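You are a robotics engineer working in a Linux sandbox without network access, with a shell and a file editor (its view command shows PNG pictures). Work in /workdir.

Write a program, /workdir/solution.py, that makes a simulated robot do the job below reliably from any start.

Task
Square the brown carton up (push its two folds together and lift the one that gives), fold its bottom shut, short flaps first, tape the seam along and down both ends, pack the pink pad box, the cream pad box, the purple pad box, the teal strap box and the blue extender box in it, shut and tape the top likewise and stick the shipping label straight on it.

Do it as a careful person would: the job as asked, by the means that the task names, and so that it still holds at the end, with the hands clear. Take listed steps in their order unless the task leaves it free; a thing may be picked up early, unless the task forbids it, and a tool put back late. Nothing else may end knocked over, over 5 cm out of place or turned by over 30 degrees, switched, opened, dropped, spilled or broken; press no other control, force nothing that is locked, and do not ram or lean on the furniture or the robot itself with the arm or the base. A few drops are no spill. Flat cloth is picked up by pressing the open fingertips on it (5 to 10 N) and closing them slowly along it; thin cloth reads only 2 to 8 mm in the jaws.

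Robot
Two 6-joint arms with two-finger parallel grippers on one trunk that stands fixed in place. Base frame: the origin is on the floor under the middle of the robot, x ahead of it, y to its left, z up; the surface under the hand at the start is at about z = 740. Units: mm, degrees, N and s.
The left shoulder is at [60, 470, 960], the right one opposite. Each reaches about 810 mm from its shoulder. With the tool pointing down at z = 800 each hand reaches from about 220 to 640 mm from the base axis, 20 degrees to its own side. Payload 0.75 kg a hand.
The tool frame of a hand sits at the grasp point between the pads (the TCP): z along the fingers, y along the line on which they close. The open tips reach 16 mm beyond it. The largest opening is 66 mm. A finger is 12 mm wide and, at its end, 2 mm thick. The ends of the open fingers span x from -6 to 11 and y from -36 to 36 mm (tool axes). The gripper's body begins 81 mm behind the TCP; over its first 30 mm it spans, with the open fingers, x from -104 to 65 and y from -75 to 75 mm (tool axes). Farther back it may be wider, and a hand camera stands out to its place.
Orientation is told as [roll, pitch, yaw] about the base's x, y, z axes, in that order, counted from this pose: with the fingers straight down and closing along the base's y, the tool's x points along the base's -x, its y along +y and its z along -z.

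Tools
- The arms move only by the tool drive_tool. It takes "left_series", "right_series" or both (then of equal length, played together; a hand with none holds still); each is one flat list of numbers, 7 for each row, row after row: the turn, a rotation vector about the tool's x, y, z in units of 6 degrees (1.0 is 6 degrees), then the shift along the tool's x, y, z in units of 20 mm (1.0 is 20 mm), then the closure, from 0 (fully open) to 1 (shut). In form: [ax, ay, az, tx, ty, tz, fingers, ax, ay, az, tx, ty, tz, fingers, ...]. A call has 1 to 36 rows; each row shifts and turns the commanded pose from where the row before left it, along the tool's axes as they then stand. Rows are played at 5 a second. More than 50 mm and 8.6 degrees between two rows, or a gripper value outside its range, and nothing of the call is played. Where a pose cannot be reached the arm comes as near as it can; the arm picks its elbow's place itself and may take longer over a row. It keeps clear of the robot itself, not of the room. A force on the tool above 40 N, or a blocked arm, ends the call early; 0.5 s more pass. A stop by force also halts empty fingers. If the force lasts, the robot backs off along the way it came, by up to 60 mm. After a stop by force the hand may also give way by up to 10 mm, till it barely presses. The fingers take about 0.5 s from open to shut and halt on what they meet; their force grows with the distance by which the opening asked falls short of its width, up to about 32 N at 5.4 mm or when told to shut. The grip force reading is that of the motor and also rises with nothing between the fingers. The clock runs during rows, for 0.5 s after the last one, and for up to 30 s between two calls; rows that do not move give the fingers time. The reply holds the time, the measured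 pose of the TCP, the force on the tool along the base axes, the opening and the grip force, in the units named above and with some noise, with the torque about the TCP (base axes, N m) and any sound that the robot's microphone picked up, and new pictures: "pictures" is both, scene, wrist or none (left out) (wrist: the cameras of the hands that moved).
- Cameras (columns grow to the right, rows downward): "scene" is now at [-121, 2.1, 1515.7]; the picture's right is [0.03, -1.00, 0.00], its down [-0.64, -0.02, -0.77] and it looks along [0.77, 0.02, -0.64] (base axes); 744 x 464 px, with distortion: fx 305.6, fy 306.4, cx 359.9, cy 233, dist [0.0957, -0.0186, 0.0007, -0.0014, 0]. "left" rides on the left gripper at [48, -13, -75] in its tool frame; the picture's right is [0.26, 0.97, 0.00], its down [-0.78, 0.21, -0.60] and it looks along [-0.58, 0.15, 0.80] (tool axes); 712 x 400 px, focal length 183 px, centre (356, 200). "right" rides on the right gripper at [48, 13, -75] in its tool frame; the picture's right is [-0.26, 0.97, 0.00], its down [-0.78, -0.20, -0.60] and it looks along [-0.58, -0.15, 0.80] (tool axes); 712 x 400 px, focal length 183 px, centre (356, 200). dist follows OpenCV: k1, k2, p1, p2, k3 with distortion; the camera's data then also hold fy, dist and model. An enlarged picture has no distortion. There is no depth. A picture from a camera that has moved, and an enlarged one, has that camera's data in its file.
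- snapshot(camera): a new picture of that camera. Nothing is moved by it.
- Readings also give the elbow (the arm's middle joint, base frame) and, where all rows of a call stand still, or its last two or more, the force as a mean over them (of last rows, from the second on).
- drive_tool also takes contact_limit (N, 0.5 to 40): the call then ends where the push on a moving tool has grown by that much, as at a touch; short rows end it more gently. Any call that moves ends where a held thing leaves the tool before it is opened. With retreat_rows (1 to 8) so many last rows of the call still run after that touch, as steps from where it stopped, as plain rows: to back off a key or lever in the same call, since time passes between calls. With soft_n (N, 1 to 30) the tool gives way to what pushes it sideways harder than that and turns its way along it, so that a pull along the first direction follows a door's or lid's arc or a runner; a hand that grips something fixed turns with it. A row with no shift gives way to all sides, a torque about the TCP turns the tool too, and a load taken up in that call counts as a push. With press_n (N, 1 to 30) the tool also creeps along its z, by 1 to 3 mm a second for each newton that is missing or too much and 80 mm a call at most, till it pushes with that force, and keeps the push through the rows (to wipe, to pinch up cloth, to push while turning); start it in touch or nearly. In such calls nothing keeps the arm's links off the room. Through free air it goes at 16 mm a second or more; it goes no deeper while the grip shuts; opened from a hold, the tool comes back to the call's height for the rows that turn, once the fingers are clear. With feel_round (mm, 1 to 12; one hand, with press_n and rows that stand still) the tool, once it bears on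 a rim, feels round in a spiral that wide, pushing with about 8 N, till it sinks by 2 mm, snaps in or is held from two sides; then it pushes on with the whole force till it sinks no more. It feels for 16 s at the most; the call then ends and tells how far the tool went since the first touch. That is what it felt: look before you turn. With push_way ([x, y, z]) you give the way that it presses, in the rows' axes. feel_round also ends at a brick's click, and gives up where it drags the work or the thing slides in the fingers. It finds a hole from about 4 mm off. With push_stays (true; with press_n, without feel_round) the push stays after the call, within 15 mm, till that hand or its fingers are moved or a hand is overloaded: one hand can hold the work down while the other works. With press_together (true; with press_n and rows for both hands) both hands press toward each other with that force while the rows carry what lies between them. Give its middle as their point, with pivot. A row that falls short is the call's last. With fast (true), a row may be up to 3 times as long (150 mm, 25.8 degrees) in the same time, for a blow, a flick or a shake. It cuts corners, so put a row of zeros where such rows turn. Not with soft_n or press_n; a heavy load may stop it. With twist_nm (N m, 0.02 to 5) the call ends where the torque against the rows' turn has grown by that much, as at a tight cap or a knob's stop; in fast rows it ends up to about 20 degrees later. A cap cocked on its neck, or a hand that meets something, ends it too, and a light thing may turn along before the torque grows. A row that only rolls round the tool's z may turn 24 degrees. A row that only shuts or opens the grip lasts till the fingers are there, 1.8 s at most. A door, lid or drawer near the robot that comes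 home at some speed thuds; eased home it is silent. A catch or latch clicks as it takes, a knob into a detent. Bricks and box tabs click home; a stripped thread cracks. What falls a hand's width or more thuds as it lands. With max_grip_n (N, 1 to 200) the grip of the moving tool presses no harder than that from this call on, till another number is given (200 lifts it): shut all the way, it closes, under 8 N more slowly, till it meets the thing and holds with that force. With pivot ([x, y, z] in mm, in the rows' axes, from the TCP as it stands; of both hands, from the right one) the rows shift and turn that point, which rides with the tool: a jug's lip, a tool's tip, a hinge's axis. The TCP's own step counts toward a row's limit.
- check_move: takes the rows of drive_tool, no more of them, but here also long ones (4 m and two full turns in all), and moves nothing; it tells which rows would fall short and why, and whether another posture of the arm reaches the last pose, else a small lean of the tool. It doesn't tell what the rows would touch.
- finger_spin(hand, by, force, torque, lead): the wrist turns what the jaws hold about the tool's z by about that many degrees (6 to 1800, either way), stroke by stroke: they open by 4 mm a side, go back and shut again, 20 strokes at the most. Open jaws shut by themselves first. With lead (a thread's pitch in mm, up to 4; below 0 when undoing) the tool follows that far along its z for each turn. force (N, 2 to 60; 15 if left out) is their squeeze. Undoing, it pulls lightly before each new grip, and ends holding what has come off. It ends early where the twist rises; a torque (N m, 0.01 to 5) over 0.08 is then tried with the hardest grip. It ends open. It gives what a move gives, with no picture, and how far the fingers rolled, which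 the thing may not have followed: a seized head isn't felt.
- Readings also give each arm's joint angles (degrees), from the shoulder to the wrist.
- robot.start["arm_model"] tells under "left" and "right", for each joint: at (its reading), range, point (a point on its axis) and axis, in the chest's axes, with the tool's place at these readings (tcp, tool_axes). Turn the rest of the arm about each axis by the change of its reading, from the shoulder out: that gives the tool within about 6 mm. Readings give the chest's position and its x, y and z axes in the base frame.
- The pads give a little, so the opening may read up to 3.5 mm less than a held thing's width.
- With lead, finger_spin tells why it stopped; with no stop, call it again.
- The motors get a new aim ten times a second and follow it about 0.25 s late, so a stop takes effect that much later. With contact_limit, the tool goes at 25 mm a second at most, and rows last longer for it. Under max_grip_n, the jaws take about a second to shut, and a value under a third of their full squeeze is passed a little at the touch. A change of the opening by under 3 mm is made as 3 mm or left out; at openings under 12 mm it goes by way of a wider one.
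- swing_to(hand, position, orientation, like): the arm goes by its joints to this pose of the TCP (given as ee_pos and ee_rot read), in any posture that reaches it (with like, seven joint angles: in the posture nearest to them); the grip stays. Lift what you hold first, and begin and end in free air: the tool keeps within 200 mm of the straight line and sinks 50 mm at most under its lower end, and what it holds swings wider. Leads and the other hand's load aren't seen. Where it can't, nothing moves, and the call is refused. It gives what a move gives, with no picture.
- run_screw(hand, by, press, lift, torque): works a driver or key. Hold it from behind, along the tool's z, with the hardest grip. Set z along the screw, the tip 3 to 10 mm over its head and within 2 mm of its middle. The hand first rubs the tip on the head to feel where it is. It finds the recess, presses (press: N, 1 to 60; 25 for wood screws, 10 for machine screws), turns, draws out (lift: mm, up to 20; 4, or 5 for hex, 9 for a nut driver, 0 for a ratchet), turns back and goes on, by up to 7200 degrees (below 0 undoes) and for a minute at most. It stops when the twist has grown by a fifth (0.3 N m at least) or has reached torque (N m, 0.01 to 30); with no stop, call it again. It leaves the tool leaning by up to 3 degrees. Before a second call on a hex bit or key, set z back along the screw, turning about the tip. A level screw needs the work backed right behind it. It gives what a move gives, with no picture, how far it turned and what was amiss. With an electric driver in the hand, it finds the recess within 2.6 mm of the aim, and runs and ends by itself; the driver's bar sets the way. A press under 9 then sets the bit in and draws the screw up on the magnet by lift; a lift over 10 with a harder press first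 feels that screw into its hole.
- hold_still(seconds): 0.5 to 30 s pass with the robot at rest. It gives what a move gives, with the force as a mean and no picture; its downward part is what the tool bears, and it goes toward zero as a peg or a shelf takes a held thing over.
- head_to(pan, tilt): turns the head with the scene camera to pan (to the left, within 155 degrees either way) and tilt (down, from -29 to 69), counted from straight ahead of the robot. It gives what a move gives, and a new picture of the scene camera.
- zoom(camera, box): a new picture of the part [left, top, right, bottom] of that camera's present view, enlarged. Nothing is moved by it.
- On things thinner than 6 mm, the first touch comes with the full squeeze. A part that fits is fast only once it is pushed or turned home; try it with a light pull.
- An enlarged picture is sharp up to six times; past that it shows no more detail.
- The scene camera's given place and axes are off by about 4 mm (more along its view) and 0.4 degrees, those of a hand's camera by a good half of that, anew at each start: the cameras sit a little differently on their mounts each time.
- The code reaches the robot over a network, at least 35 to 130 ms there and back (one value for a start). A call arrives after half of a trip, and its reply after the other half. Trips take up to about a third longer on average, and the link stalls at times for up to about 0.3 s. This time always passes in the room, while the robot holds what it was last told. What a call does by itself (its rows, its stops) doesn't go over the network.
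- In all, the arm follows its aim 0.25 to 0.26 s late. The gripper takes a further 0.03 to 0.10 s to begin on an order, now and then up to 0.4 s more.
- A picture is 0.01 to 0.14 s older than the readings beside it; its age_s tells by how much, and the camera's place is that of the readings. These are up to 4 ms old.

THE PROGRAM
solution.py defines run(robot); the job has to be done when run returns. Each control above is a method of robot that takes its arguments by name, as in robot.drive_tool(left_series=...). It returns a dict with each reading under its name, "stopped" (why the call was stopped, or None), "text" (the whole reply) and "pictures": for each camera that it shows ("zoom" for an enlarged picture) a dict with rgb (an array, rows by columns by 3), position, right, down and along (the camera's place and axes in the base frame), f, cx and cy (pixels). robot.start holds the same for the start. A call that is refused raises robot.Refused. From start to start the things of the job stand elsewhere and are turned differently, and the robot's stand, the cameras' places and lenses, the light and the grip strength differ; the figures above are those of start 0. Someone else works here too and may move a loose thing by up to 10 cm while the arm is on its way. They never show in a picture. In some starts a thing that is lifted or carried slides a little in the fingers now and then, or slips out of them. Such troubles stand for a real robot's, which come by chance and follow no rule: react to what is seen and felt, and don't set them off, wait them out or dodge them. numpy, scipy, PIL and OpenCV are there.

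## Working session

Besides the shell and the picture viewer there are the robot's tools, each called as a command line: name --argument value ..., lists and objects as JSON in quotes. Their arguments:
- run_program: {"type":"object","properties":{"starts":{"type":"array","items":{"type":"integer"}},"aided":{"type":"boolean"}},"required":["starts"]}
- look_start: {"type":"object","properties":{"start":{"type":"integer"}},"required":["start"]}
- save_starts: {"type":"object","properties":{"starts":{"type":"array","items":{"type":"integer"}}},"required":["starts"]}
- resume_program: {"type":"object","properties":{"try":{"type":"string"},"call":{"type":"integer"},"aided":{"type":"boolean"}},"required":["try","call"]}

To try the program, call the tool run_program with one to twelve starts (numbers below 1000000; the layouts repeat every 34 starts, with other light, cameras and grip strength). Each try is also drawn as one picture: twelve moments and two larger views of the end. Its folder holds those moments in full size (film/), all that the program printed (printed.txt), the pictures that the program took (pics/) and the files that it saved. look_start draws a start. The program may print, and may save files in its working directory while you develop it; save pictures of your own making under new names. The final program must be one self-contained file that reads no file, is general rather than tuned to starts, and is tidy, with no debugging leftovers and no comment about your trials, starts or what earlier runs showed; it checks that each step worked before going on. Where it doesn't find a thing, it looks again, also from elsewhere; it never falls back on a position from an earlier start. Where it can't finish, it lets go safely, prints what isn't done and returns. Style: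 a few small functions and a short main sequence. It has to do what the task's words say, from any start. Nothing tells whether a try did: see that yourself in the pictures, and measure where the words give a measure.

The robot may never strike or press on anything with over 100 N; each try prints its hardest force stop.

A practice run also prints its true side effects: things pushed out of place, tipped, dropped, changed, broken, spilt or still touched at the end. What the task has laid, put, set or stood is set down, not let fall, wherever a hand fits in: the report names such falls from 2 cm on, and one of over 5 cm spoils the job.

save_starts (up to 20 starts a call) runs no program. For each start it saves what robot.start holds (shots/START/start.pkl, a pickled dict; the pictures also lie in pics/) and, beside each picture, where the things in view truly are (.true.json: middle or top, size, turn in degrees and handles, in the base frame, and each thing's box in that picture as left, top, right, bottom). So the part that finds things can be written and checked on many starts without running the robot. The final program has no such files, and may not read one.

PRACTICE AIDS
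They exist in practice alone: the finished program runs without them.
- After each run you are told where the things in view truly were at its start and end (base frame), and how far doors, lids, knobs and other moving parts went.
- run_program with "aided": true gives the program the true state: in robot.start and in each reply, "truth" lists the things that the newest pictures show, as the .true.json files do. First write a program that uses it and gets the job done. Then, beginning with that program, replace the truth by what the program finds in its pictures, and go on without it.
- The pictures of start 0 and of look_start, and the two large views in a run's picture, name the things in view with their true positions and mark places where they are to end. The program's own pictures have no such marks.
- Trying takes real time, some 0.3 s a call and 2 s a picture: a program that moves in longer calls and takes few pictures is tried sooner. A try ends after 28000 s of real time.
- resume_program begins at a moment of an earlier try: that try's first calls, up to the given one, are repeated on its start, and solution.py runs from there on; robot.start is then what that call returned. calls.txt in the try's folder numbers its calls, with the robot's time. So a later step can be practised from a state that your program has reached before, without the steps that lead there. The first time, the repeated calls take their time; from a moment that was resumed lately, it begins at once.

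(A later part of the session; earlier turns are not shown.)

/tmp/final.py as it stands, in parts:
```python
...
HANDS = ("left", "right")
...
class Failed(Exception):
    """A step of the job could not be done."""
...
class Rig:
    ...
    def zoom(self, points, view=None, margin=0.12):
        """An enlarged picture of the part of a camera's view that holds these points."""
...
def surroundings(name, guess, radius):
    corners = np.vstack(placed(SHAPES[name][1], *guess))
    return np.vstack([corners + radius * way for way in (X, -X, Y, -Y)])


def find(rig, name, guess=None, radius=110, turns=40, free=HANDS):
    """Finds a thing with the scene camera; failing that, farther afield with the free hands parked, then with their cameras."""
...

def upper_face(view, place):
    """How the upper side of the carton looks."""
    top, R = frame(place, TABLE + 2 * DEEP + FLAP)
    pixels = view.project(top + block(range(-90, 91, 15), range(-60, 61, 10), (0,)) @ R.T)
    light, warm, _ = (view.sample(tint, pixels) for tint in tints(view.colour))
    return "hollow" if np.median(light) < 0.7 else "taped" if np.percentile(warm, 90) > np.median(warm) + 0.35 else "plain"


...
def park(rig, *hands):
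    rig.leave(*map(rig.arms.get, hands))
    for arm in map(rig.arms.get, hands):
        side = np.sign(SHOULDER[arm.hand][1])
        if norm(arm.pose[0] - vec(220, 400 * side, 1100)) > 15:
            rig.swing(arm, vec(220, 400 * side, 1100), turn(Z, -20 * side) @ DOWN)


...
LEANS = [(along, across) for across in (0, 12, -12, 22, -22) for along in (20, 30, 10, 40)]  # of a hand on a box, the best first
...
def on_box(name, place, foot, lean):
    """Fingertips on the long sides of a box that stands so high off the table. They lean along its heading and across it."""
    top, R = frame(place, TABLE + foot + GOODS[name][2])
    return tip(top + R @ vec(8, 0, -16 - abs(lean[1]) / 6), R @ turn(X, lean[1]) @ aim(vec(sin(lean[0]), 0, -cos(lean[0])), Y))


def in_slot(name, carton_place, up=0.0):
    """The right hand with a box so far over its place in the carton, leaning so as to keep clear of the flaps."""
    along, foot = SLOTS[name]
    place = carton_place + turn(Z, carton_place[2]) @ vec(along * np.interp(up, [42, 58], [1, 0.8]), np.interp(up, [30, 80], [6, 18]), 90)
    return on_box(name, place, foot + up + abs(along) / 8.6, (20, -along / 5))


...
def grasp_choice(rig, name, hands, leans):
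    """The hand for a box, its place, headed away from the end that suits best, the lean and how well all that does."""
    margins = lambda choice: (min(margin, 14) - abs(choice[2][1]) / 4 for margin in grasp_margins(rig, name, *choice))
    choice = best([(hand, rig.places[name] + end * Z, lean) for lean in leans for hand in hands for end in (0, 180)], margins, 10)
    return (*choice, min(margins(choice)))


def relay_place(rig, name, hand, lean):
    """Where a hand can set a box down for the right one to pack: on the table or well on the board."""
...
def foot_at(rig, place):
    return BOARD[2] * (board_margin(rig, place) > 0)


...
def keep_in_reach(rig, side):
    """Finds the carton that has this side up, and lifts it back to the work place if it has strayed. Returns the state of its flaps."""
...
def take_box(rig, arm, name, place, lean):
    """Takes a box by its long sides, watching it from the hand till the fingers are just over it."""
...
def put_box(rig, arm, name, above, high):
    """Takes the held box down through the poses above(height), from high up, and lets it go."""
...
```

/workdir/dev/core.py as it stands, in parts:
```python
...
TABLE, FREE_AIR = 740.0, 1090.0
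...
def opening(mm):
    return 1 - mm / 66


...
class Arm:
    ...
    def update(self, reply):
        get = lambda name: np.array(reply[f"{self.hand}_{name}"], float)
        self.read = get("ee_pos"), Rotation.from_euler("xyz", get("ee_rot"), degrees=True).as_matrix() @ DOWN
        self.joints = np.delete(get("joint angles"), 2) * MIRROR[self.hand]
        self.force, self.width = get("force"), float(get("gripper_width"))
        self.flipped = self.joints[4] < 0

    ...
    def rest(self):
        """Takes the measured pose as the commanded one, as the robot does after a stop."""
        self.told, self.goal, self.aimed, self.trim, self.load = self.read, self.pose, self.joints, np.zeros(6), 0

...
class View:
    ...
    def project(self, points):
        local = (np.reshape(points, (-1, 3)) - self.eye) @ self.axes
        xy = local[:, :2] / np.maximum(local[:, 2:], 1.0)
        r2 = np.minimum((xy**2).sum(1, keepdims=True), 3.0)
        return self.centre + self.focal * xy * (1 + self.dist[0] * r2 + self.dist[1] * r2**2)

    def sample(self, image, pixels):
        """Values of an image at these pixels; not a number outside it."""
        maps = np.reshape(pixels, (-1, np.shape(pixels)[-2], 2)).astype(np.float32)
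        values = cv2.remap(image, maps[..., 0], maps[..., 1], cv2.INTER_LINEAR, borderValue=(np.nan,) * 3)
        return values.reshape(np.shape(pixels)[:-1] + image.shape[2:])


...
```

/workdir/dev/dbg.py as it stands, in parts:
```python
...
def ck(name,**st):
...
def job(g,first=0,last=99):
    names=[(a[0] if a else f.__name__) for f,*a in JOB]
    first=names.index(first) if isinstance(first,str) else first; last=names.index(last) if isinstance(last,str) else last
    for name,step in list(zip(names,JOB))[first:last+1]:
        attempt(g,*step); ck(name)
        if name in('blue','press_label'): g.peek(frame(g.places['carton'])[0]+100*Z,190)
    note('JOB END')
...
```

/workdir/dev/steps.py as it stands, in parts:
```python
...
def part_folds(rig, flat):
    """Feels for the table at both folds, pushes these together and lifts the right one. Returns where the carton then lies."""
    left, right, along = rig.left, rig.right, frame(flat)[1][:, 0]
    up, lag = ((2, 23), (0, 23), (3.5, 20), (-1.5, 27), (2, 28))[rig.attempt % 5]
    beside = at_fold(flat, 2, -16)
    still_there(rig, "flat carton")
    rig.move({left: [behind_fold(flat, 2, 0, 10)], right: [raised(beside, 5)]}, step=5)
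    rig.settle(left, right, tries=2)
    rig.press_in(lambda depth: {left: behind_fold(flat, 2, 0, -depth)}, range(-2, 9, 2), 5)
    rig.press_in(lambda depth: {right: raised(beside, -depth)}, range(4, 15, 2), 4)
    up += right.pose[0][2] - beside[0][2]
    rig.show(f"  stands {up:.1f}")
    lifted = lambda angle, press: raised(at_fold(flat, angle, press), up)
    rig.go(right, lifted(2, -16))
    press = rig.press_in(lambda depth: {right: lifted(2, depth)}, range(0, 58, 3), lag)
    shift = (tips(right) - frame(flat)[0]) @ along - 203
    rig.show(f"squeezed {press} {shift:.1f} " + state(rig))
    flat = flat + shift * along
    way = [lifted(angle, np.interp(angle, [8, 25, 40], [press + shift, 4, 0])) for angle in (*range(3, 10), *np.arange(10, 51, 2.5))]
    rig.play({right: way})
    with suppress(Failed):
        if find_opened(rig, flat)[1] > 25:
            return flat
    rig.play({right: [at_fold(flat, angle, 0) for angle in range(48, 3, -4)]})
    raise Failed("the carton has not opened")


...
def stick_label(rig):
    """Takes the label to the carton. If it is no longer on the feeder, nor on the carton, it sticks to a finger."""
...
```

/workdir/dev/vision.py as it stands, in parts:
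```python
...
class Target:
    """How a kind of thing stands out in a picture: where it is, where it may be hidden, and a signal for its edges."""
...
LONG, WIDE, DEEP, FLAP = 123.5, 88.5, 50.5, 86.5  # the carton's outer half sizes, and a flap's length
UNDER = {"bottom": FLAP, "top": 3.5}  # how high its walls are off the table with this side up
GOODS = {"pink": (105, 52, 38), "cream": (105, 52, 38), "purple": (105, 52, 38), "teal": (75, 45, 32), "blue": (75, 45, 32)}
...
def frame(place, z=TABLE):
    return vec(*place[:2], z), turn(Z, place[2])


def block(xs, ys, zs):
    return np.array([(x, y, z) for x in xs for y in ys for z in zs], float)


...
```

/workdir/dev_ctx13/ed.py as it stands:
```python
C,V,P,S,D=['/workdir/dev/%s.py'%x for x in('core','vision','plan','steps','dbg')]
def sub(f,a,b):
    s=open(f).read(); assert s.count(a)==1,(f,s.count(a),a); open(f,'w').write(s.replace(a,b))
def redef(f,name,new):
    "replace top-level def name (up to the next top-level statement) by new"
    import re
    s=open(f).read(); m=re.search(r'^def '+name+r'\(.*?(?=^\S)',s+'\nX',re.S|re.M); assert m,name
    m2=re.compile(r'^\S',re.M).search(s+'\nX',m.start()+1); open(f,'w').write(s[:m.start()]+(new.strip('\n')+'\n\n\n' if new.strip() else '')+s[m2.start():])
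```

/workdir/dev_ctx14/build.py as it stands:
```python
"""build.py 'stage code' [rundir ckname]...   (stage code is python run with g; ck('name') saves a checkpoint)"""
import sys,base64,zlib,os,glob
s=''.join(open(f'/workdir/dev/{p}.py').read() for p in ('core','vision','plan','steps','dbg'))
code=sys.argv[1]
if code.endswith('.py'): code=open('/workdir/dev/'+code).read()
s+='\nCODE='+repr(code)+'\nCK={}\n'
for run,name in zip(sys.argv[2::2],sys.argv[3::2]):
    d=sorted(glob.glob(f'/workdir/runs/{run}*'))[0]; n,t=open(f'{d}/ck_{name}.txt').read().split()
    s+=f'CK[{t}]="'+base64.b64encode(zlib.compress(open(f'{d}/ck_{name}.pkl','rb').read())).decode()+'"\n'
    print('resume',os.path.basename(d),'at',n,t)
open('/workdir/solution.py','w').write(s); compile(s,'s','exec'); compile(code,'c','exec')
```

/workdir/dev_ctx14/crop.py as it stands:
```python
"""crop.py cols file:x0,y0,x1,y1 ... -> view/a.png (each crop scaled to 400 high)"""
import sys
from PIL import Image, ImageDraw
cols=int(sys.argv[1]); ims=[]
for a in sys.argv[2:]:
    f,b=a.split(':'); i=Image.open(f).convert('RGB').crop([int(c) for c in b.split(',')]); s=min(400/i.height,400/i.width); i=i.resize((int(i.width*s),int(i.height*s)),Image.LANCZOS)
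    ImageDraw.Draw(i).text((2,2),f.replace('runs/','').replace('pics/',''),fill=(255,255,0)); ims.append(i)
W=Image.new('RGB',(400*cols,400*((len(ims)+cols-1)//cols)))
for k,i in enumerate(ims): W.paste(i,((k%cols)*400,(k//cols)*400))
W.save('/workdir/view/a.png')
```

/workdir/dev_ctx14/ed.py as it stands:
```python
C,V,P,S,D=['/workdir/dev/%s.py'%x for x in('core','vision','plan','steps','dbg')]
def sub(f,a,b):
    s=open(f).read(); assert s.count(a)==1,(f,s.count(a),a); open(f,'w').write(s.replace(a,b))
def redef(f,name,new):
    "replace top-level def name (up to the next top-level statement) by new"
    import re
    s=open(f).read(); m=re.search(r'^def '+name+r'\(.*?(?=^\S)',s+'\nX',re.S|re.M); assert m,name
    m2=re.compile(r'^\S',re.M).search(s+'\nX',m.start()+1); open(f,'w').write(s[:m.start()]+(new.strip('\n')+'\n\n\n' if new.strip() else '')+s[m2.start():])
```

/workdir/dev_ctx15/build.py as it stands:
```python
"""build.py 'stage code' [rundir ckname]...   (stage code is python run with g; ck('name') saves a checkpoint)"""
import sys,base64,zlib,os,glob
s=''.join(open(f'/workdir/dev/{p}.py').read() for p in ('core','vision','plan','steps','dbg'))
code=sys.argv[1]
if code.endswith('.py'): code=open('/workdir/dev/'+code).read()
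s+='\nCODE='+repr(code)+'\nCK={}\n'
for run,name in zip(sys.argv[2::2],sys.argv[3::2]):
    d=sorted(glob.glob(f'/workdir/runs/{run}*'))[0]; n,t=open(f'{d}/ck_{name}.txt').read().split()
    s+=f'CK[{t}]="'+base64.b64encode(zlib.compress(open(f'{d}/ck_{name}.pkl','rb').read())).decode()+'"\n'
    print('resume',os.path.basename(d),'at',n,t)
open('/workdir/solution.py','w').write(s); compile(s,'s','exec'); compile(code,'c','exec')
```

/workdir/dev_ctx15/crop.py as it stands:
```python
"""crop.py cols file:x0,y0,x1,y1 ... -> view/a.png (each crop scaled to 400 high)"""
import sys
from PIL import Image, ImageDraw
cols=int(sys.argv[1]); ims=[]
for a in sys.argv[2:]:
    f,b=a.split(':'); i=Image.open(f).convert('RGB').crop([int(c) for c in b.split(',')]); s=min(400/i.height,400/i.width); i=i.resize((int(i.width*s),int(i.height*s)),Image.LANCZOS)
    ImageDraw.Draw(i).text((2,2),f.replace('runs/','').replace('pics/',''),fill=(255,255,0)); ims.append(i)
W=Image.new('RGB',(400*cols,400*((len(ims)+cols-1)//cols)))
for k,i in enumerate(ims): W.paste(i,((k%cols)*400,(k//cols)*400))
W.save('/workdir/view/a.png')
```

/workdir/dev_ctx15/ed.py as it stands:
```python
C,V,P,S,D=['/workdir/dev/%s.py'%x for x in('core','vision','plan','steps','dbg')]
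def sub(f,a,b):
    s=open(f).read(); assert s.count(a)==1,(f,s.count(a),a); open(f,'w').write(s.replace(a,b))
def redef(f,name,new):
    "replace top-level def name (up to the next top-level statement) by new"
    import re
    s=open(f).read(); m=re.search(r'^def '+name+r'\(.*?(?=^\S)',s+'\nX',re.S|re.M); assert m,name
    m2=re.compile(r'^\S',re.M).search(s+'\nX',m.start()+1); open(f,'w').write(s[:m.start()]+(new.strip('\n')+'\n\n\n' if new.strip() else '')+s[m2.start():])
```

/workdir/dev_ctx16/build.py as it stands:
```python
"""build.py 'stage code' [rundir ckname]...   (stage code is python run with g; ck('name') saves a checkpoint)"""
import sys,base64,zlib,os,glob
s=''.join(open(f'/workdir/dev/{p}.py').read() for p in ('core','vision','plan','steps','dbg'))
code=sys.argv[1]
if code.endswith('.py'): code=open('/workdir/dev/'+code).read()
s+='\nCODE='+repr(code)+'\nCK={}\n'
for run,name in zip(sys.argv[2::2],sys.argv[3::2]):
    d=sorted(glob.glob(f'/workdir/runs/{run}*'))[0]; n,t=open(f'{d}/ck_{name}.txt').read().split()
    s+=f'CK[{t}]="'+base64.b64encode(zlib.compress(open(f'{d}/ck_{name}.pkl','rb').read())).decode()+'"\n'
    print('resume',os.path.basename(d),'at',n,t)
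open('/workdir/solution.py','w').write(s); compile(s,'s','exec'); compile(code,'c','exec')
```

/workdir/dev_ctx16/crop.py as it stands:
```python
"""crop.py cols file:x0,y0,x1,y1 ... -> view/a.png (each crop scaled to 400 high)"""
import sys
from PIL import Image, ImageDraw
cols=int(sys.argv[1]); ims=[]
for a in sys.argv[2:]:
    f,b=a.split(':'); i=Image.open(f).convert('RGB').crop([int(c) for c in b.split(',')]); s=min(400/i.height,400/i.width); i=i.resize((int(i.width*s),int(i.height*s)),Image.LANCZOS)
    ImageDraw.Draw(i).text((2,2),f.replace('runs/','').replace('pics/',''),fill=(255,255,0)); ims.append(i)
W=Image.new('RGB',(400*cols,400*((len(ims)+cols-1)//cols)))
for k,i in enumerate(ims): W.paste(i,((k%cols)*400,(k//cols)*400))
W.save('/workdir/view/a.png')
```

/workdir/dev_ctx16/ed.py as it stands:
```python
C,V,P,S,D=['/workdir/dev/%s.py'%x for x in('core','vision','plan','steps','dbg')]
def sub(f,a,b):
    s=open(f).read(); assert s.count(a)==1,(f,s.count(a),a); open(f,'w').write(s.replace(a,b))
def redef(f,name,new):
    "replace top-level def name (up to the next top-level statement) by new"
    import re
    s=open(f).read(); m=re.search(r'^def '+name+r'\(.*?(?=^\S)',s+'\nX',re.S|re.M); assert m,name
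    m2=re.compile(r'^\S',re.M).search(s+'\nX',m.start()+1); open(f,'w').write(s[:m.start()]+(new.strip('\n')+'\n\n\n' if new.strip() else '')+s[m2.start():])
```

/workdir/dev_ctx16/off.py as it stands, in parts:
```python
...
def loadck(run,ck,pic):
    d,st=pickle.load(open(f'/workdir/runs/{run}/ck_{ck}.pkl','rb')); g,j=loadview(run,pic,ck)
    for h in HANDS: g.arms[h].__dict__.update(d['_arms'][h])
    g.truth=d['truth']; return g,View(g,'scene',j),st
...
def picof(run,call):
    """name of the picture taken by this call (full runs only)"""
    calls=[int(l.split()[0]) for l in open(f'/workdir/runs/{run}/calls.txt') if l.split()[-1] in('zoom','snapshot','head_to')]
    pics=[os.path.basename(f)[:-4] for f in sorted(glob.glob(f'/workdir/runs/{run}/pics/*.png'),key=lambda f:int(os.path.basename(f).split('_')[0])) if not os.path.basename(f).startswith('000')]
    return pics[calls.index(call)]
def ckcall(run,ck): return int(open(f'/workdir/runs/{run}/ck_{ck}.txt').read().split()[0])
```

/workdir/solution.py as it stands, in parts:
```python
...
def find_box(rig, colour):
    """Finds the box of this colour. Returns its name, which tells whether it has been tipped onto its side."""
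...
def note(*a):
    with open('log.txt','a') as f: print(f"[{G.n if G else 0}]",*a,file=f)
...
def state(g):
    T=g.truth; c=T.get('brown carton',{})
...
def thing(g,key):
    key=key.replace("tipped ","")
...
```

View /workdir/view/a.png

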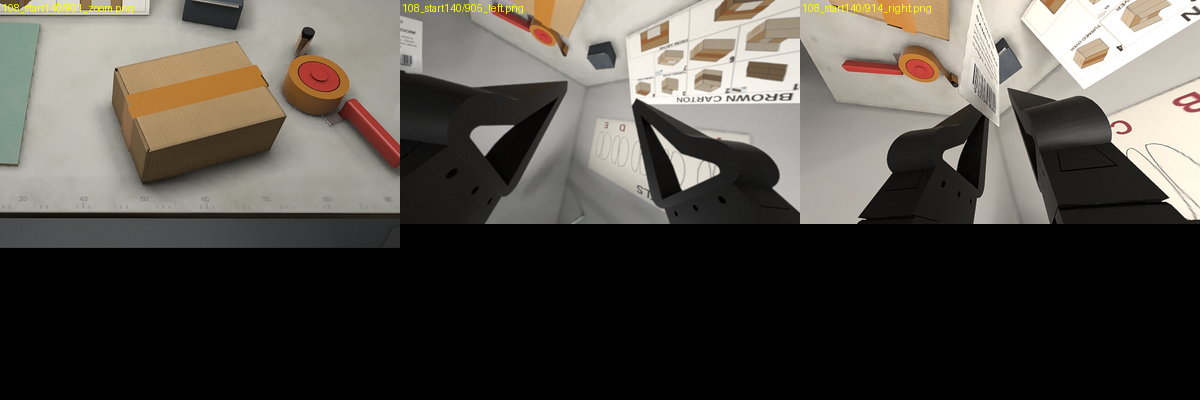

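```bash
cd /workdir; python3 - <<'EOF'
exec(open('dev/ed.py').read())
sub(S,'((2, 23), (0, 23), (3.5, 20), (-1.5, 27), (2, 28))[rig.attempt % 5]','((2, 23), (-1.5, 27), (0, 23), (-1.5, 30), (3.5, 20), (2, 28))[rig.attempt % 6]')
EOF
cat > dev/e131.py <<'EOF'
for a in g.arms.values():
    a.update(robot.start); a.rest(); a.closure=opening(min(66,a.width))
g.n=839; g.attempt=1
stick_label(g); ck('stick_label'); job(g,'press_label')
EOF
python3 dev/build.py e131.py 110_start140 top
```

```text
resume 110_start140 at 839 1214.2
```

resume_program --try "108_start140" --call 839 --aided true

```text
start 140: the program ran to its end; ended at 1282 s after 33 calls; force stops 0; side effects: none; picture: runs/111_start140/film.png
truly, at the start (base frame, mm): pink pad box middle [419.0, 142.0, 767.0], turned 179.0 degrees; brown carton inside top [400.0, -78.0, 828.0], turned -79.0 degrees; cream pad box middle [563.0, 134.0, 767.0], turned 173.0 degrees; purple pad box middle [379.0, 231.0, 767.0], turned 176.0 degrees; teal strap box middle [502.0, 223.0, 764.0], turned 179.0 degrees; blue extender box middle [613.0, 217.0, 764.0], turned 172.0 degrees; shipping label middle [688.0, -292.0, 815.0], turned -105.0 degrees; brown carton left bottom flap middle [349.0, -52.0, 749.0], turned to 0.0 degrees (shut 90.0, open 0.0); brown carton front bottom flap middle [352.0, -88.0, 742.0], turned to 0.0 degrees (shut 90.0, open 0.0); brown carton left wall middle [437.0, -35.0, 749.0], turned to 2.0 degrees (shut 90.0, open 0.0); brown carton back bottom flap middle [384.0, -254.0, 752.0], turned to 0.0 degrees (shut 90.0, open 0.0); brown carton back wall middle [476.0, -237.0, 752.0], turned to 178.0 degrees (shut 90.0, open 0.0); brown carton left top flap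 middle [525.0, -18.0, 749.0], turned to 0.0 degrees (shut 90.0, open 0.0); brown carton front top flap middle [536.0, -52.0, 742.0], turned to 0.0 degrees (shut 90.0, open 0.0); brown carton back top flap middle [568.0, -219.0, 752.0], turned to 0.0 degrees (shut 90.0, open 0.0); goods board middle [491.0, 181.0, 744.0], turned 86.0 degrees
truly, at the end (base frame, mm): brown carton middle [485.0, -179.0, 792.0], turned -73.0 degrees; pink pad box middle [430.0, -268.0, 766.0], turned -162.0 degrees; cream pad box middle [406.0, -204.0, 762.0], turned -162.0 degrees; purple pad box middle [390.0, -133.0, 766.0], turned -163.0 degrees; teal strap box middle [418.0, -231.0, 800.0], turned -162.0 degrees; shipping label middle [360.0, -214.0, 845.0], turned 16.0 degrees; brown carton back top flap middle [358.0, -211.0, 843.0], turned to 90.1 degrees (shut 90.0, open 0.0); brown carton right top flap middle [425.0, -276.0, 839.0], turned to 89.9 degrees (shut 90.0, open 0.0); brown carton back wall middle [317.0, -224.0, 792.0], turned to 88.0 degrees (shut 90.0, open 0.0); brown carton right wall middle [436.0, -318.0, 792.0], turned to 92.0 degrees (shut 90.0, open 0.0); brown carton front top flap middle [443.0, -192.0, 843.0], turned to 90.1 degrees (shut 90.0, open 0.0); brown carton left top flap middle [376.0, -127.0, 839.0], turned to 89.9 degrees (shut 90.0, open 0.0); red tape gun middle [440.0, -469.0, 769.0], turned 20.0 degrees
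truly, parts that move: brown carton left bottom flap turns from 90 (shut) to 0 (open) degrees: 0 at the start, 0 to 96.1 on the way, 89.7 at the end; brown carton front bottom flap turns from 90 (shut) to 0 (open) degrees: 0 at the start, 0 to 90.3 on the way, 90 at the end; brown carton left wall turns from 90 (shut) to 0 (open) degrees: 2 at the start, 2 to 135 on the way, 92 at the end; brown carton back bottom flap turns from 90 (shut) to 0 (open) degrees: 0 at the start, 0 to 90.3 on the way, 90 at the end; brown carton back wall turns from 90 (shut) to 0 (open) degrees: 178 at the start, 45 to 178 on the way, 88 at the end; brown carton left top flap turns from 90 (shut) to 0 (open) degrees: 0 at the start, -0.7 to 95.6 on the way, 89.9 at the end; brown carton front top flap turns from 90 (shut) to 0 (open) degrees: 0 at the start, -2.8 to 90.3 on the way, 90.1 at the end; brown carton back top flap turns from 90 (shut) to 0 (open) degrees: 0 at the start, -2.5 to 90.3 on the way, 90.1 at the end
```

```bash
cd /workdir; ls runs/111_start140/film
```

```text
00_0s.png
01_49s.png
02_83s.png
03_145s.png
04_224s.png
05_311s.png
06_477s.png
07_617s.png
08_763s.png
09_939s.png
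10_1096s.png
11_1282s.png
```

View /workdir/start0/pics/000_scene.png

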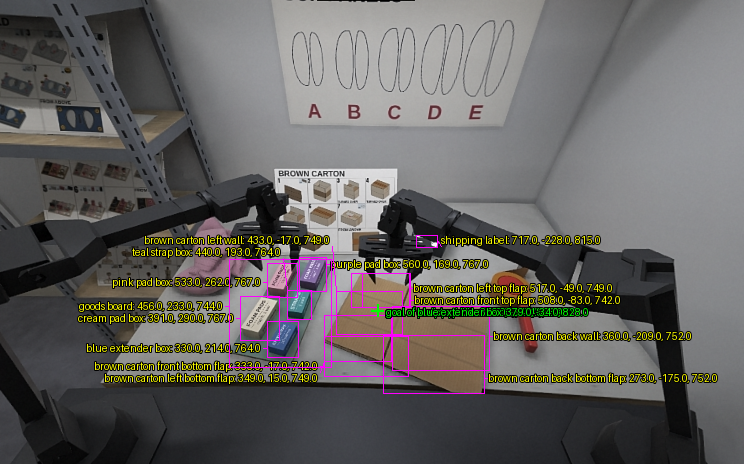

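```bash
cd /workdir; cat dev/off.py; cat > /tmp/in1.py <<'EOF'
import glob,os,re,sys
fs=[]
for d in ('110_start154','110_start157'):
    for c in ('pink','cream','purple','teal','blue'):
        n=int(open(f'runs/{d}/ck_{c}.txt').read().split()[0])
        calls=[l.split() for l in open(f'runs/{d}/calls.txt')]
        shots=[int(l[0]) for l in calls if l[3] in('zoom','snapshot','head_to')]
        pics=sorted(glob.glob(f'runs/{d}/pics/*.png'),key=lambda p:int(os.path.basename(p).split('_')[0]))
        pics=[p for p in pics if not os.path.basename(p).startswith('000')]
        k=[i for i,s in enumerate(shots) if s>n][0]
        if c=='blue': k+=1
        fs.append(pics[k]+':180,60,580,400')
print(len(shots),len(pics)); os.system('python3 dev/crop.py 5 '+' '.join(fs))
EOF
python3 /tmp/in1.py
```

```text
"""offline helpers: exec(open('/workdir/dev/off.py').read())"""
import os,pickle,json,glob
for p in ('core','vision','plan'): exec(open(f'/workdir/dev/{p}.py').read())
np.set_printoptions(precision=1,suppress=True,linewidth=200)
note=print
class Fake:
    def __init__(s,n): s.start=pickle.load(open(f'/workdir/shots/{n}/start.pkl','rb'))
def startview(n,cam='scene'):
    r=Fake(n); g=Rig(r); return g,View(g,cam,r.start['pictures'][cam])
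LAY=json.load(open('/workdir/dev/layouts.json')); LAY=[LAY[str(i)] for i in range(34)]
exec(open('/workdir/dev/clear.py').read())
class FakeRig:
    def __init__(s,n): s.edge=json.load(open('/workdir/dev/lay2.json'))[n]['edge']; s.places={k:np.array(v,float) for k,v in json.load(open('/workdir/dev/lay2.json'))[n]['places'].items()}

def state(g): return ''
def loadview(run,pic,ck='cal',ckrun=None):
    d=pickle.load(open(f'/workdir/runs/{ckrun or run}/ck_{ck}.pkl','rb'))[0]
    g=Rig(Fake(0)); g.scene_errors=d['scene_errors']; g.white=d['white']; g.places=d['places']; g.edge=d['edge']
    j=json.load(open(f'/workdir/runs/{run}/pics/{pic}.json')); j['rgb']=cv2.imread(f'/workdir/runs/{run}/pics/{pic}.png')[:,:,::-1].copy()
    return g,j
def draw(view,solids,name='/workdir/view/a.png'):
    im=np.ascontiguousarray(view.rgb[:,:,::-1]); im=cv2.resize(im,None,fx=2,fy=2); b,n=outline(view,solids)
    for p in view.project(b@np.vstack(solids)): cv2.circle(im,tuple(int(c) for c in np.round((p+.5)*2-.5)),1,(0,255,0),-1)
    cv2.imwrite(name,im)
def drawfit(view,name,place,out,solids=None):
    t=Target(view,SHAPES[name][0]); S=placed(solids or SHAPES[name][1],*place); im=np.ascontiguousarray(view.rgb[:,:,::-1])
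    im[t.layers[...,1]>.5]=im[t.layers[...,1]>.5]//2+(60,0,60)
    b,n=outline(view,S)
    for p in view.project(b@np.vstack(S)): cv2.circle(im,tuple(int(c) for c in np.round(p)),2,(0,0,255),-1)
    b,n,seen,k=find_edges(t,S,4); m=((view.project(b@np.vstack(S))-seen)*n).sum(1)
    for p,e in zip(view.project(b@np.vstack(S)),m): cv2.circle(im,tuple(int(c) for c in np.round(p)),2,(0,255,0) if abs(e)<2.5 else (0,255,255),-1)
    cv2.imwrite(out,im)
def loadck(run,ck,pic):
    d,st=pickle.load(open(f'/workdir/runs/{run}/ck_{ck}.pkl','rb')); g,j=loadview(run,pic,ck)
    for h in HANDS: g.arms[h].__dict__.update(d['_arms'][h])
    g.truth=d['truth']; return g,View(g,'scene',j),st
def overlay(t,S,out,scale=1.6,reach=4):
    view=t.view; im=np.ascontiguousarray(view.rgb[:,:,::-1]); im=cv2.resize(im,None,fx=scale,fy=scale); at=lambda p:tuple(int(c) for c in np.round((p+.5)*scale-.5))
    b,n=outline(view,S)
    for p in view.project(b@np.vstack(S)): cv2.circle(im,at(p),1,(255,0,0),-1)
    b,n,seen,k=find_edges(t,S,reach); m=((view.project(b@np.vstack(S))-seen)*n).sum(1)
    for p,e in zip(view.project(b@np.vstack(S)),m): cv2.circle(im,at(p),2,(0,255,0) if abs(e)<2.5 else (0,255,255),-1)
    cv2.imwrite(out,im)
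def held_gun(arm, grip):
    p, R = arm.pose
    return p - R @ grip[1].T @ grip[0], R @ grip[1].T
def picof(run,call):
    """name of the picture taken by this call (full runs only)"""
    calls=[int(l.split()[0]) for l in open(f'/workdir/runs/{run}/calls.txt') if l.split()[-1] in('zoom','snapshot','head_to')]
    pics=[os.path.basename(f)[:-4] for f in sorted(glob.glob(f'/workdir/runs/{run}/pics/*.png'),key=lambda f:int(os.path.basename(f).split('_')[0])) if not os.path.basename(f).startswith('000')]
    return pics[calls.index(call)]
def ckcall(run,ck): return int(open(f'/workdir/runs/{run}/ck_{ck}.txt').read().split()[0])
159 159
```

View /workdir/view/a.png

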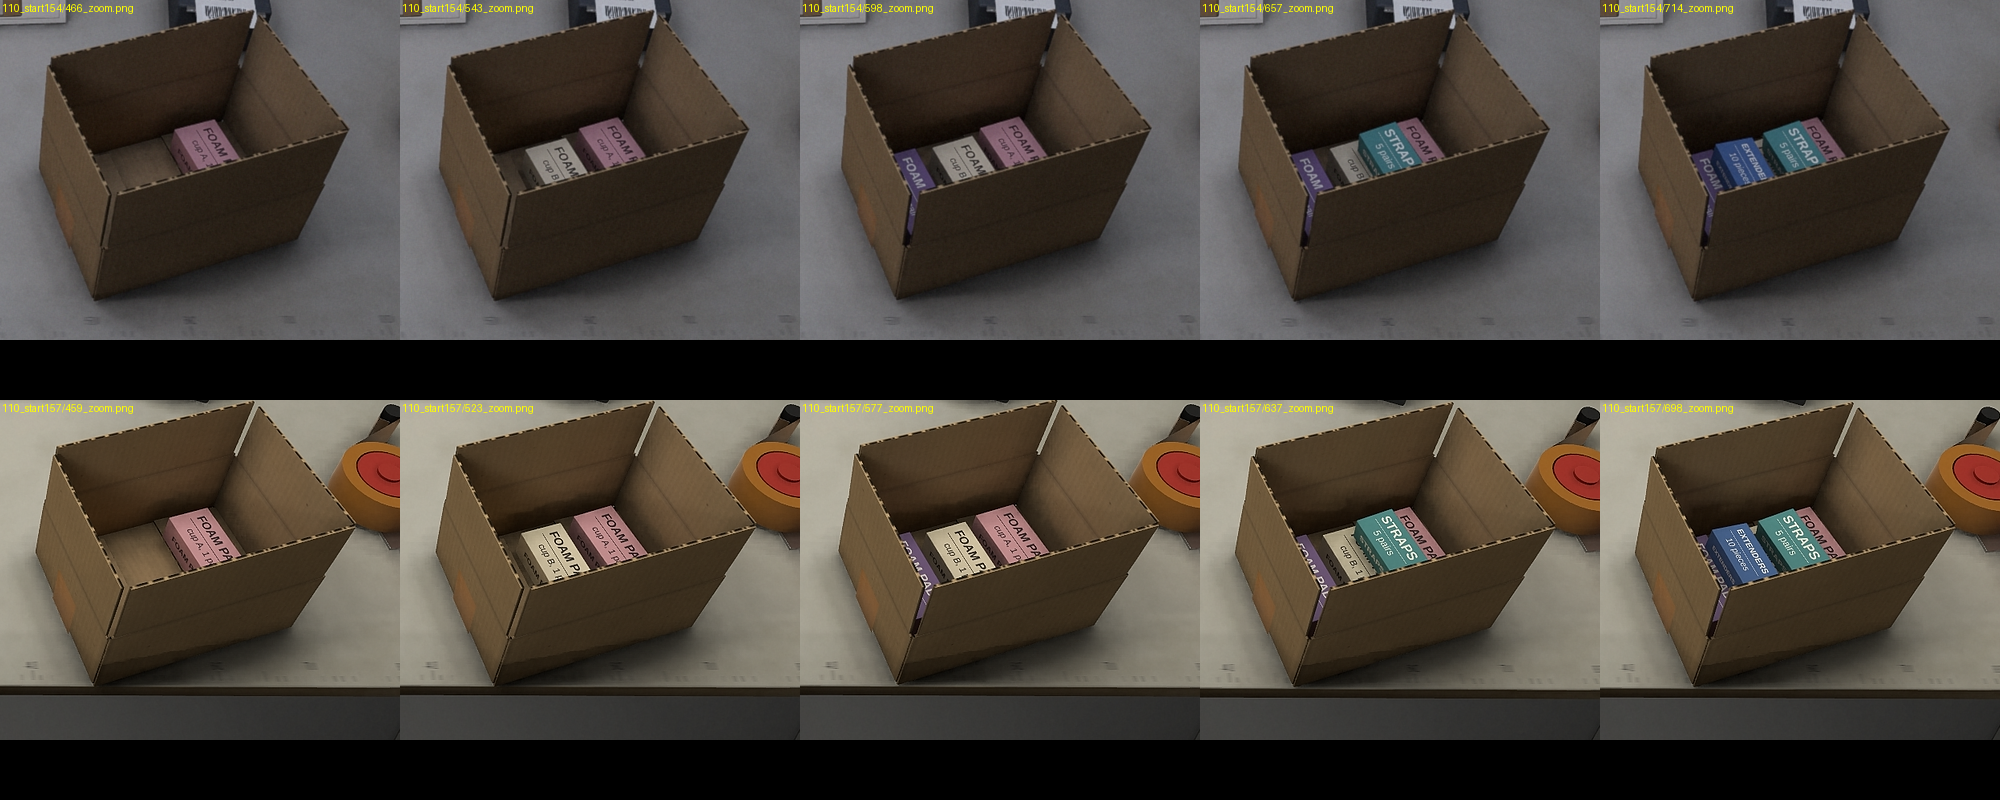

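```bash
cd /workdir; cat > /tmp/in2.py <<'EOF'
exec(open('/workdir/dev/off.py').read())
def share(view,place,colour):
    top,R=frame(place,TABLE+UNDER["top"]+2*DEEP+FLAP)
    pixels=view.project(top+block(range(-112,113,4),range(-76,77,4),(0,))@R.T)
    return view.sample(Target(view,colour).layers[...,0],pixels).mean()
res={c:([],[]) for c in GOODS}
for d in sorted(glob.glob('runs/10[456]_*')+glob.glob('runs/110_*')):
    run=d[5:]
    try: cks=[ckcall(run,c) for c in ('stand_upright',*GOODS)]
    except: continue
    calls=[int(l.split()[0]) for l in open(f'{d}/calls.txt') if l.split()[-1] in('zoom',)]
    for i,(c,n) in enumerate(zip(('stand_upright',*GOODS),cks)):
        k=[s for s in calls if s>n][2 if c=='blue' else 1]
        g,v,_=loadck(run,c,picof(run,k))
        for j,col in enumerate(GOODS):
            if j>=i or j==i-1: res[col][j==i-1].append((share(v,g.places['carton'],col),run))
for c,(b,a) in res.items(): print(c,len(a),'before',[(round(float(x),3),r[-6:]) for x,r in sorted(b)[-3:]],'after',[(round(float(x),3),r[-6:]) for x,r in sorted(a)[:3]],round(float(np.median([x for x,_ in a])),3))
EOF
python3 /tmp/in2.py
```

```text
pink 43 before [(0.0, 'art159'), (0.0, 'art160'), (0.0, 'art161')] after [(0.047, 'art111'), (0.05, 'art155'), (0.052, 'art115')] 0.059
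cream 43 before [(0.019, 'art153'), (0.02, 'art161'), (0.024, 'art153')] after [(0.045, 'art155'), (0.048, 'art100'), (0.049, 'tart98')] 0.059
purple 43 before [(0.0, 'art161'), (0.0, 'art161'), (0.0, 'art161')] after [(0.006, 'tart83'), (0.006, 'art157'), (0.006, 'tart89')] 0.011
teal 43 before [(0.0, 'art161'), (0.0, 'art161'), (0.0, 'art161')] after [(0.032, 'tart94'), (0.034, 'art111'), (0.034, 'art136')] 0.04
blue 43 before [(0.0, 'art161'), (0.0, 'art161'), (0.0, 'art161')] after [(0.046, 'tart93'), (0.047, 'tart85'), (0.047, 'art161')] 0.051
```

```bash
cd /workdir; cp -r dev dev_ctx17; cat > /tmp/ed8.py <<'EOF'
exec(open('dev/ed.py').read())
sub(V,'def upper_face(','''def is_packed(rig, colour):
    """Whether this colour shows in the carton's opening. More of cream is asked for, as pale card is much like it."""
    view = rig.zoom(surroundings("carton with its top open", rig.places["carton"], 110), margin=0)
    top, R = frame(rig.places["carton"], TABLE + UNDER["top"] + 2 * DEEP + FLAP)
    pixels = view.project(top + block(range(-112, 113, 4), range(-76, 77, 4), (0,)) @ R.T)
    note("  inside", colour, view.sample(Target(view, colour).layers[..., 0], pixels).mean())
    return view.sample(Target(view, colour).layers[..., 0], pixels).mean() > (0.03 if colour == "cream" else 0.001)


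def upper_face(''')
redef(S,'pack','''
def hand_over(rig, name):
    """Sets a box down where the right hand has room to take it, unless it stands so already. Returns its place."""
    _, place, _, margin = grasp_choice(rig, name, ["right"], LEANS[:1])
    if margin >= 5:
        return place
    hand, place, lean, _ = grasp_choice(rig, name, HANDS, LEANS)
    spot = relay_place(rig, name, hand, lean)
    take_box(rig, rig.arms[hand], name, place, lean)
    put_box(rig, rig.arms[hand], name, lambda up: on_box(name, spot, foot_at(rig, spot) + up, lean), 80)
    park(rig, hand)
    return find(rig, name, spot, 40, 16)


def pack(rig, colour):
    """Puts a box in the carton with the right hand, unless it has got there already."""
    keep_in_reach(rig, "top")
    try:
        name = find_box(rig, colour)
    except Failed:
        if is_packed(rig, colour):
            return
        raise
    take_box(rig, rig.right, name, hand_over(rig, name), LEANS[0])
    carton_place = rig.places["carton"] = find(rig, "carton with its top open", rig.places["carton"], free=())
    put_box(rig, rig.right, name, lambda up: in_slot(name, carton_place, up), 215)
    park(rig, "right")
    note("  packed", thing(rig, name), state(rig))
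    if not is_packed(rig, colour):
        raise Failed(f"the {colour} box is not seen in the carton")
    del rig.places[name]
''')
EOF
python3 /tmp/ed8.py; python3 dev/final.py; grep -n "note\|truth\|debug\|start [0-9]\|run [0-9]\|open(" solution.py | cut -c1-160
```

```text
unused top: set()
unused attrs: set() set()
unused in play {'rows'}
1856 lines; 0 over 140; longest 140
238:        """Makes a call that moves these arms, notes the sounds heard, and fails if they did not get through it."""
```

```bash
cd /workdir; cp solution.py final_v2.py; python3 -m py_compile solution.py && echo ok
```

```text
ok
```

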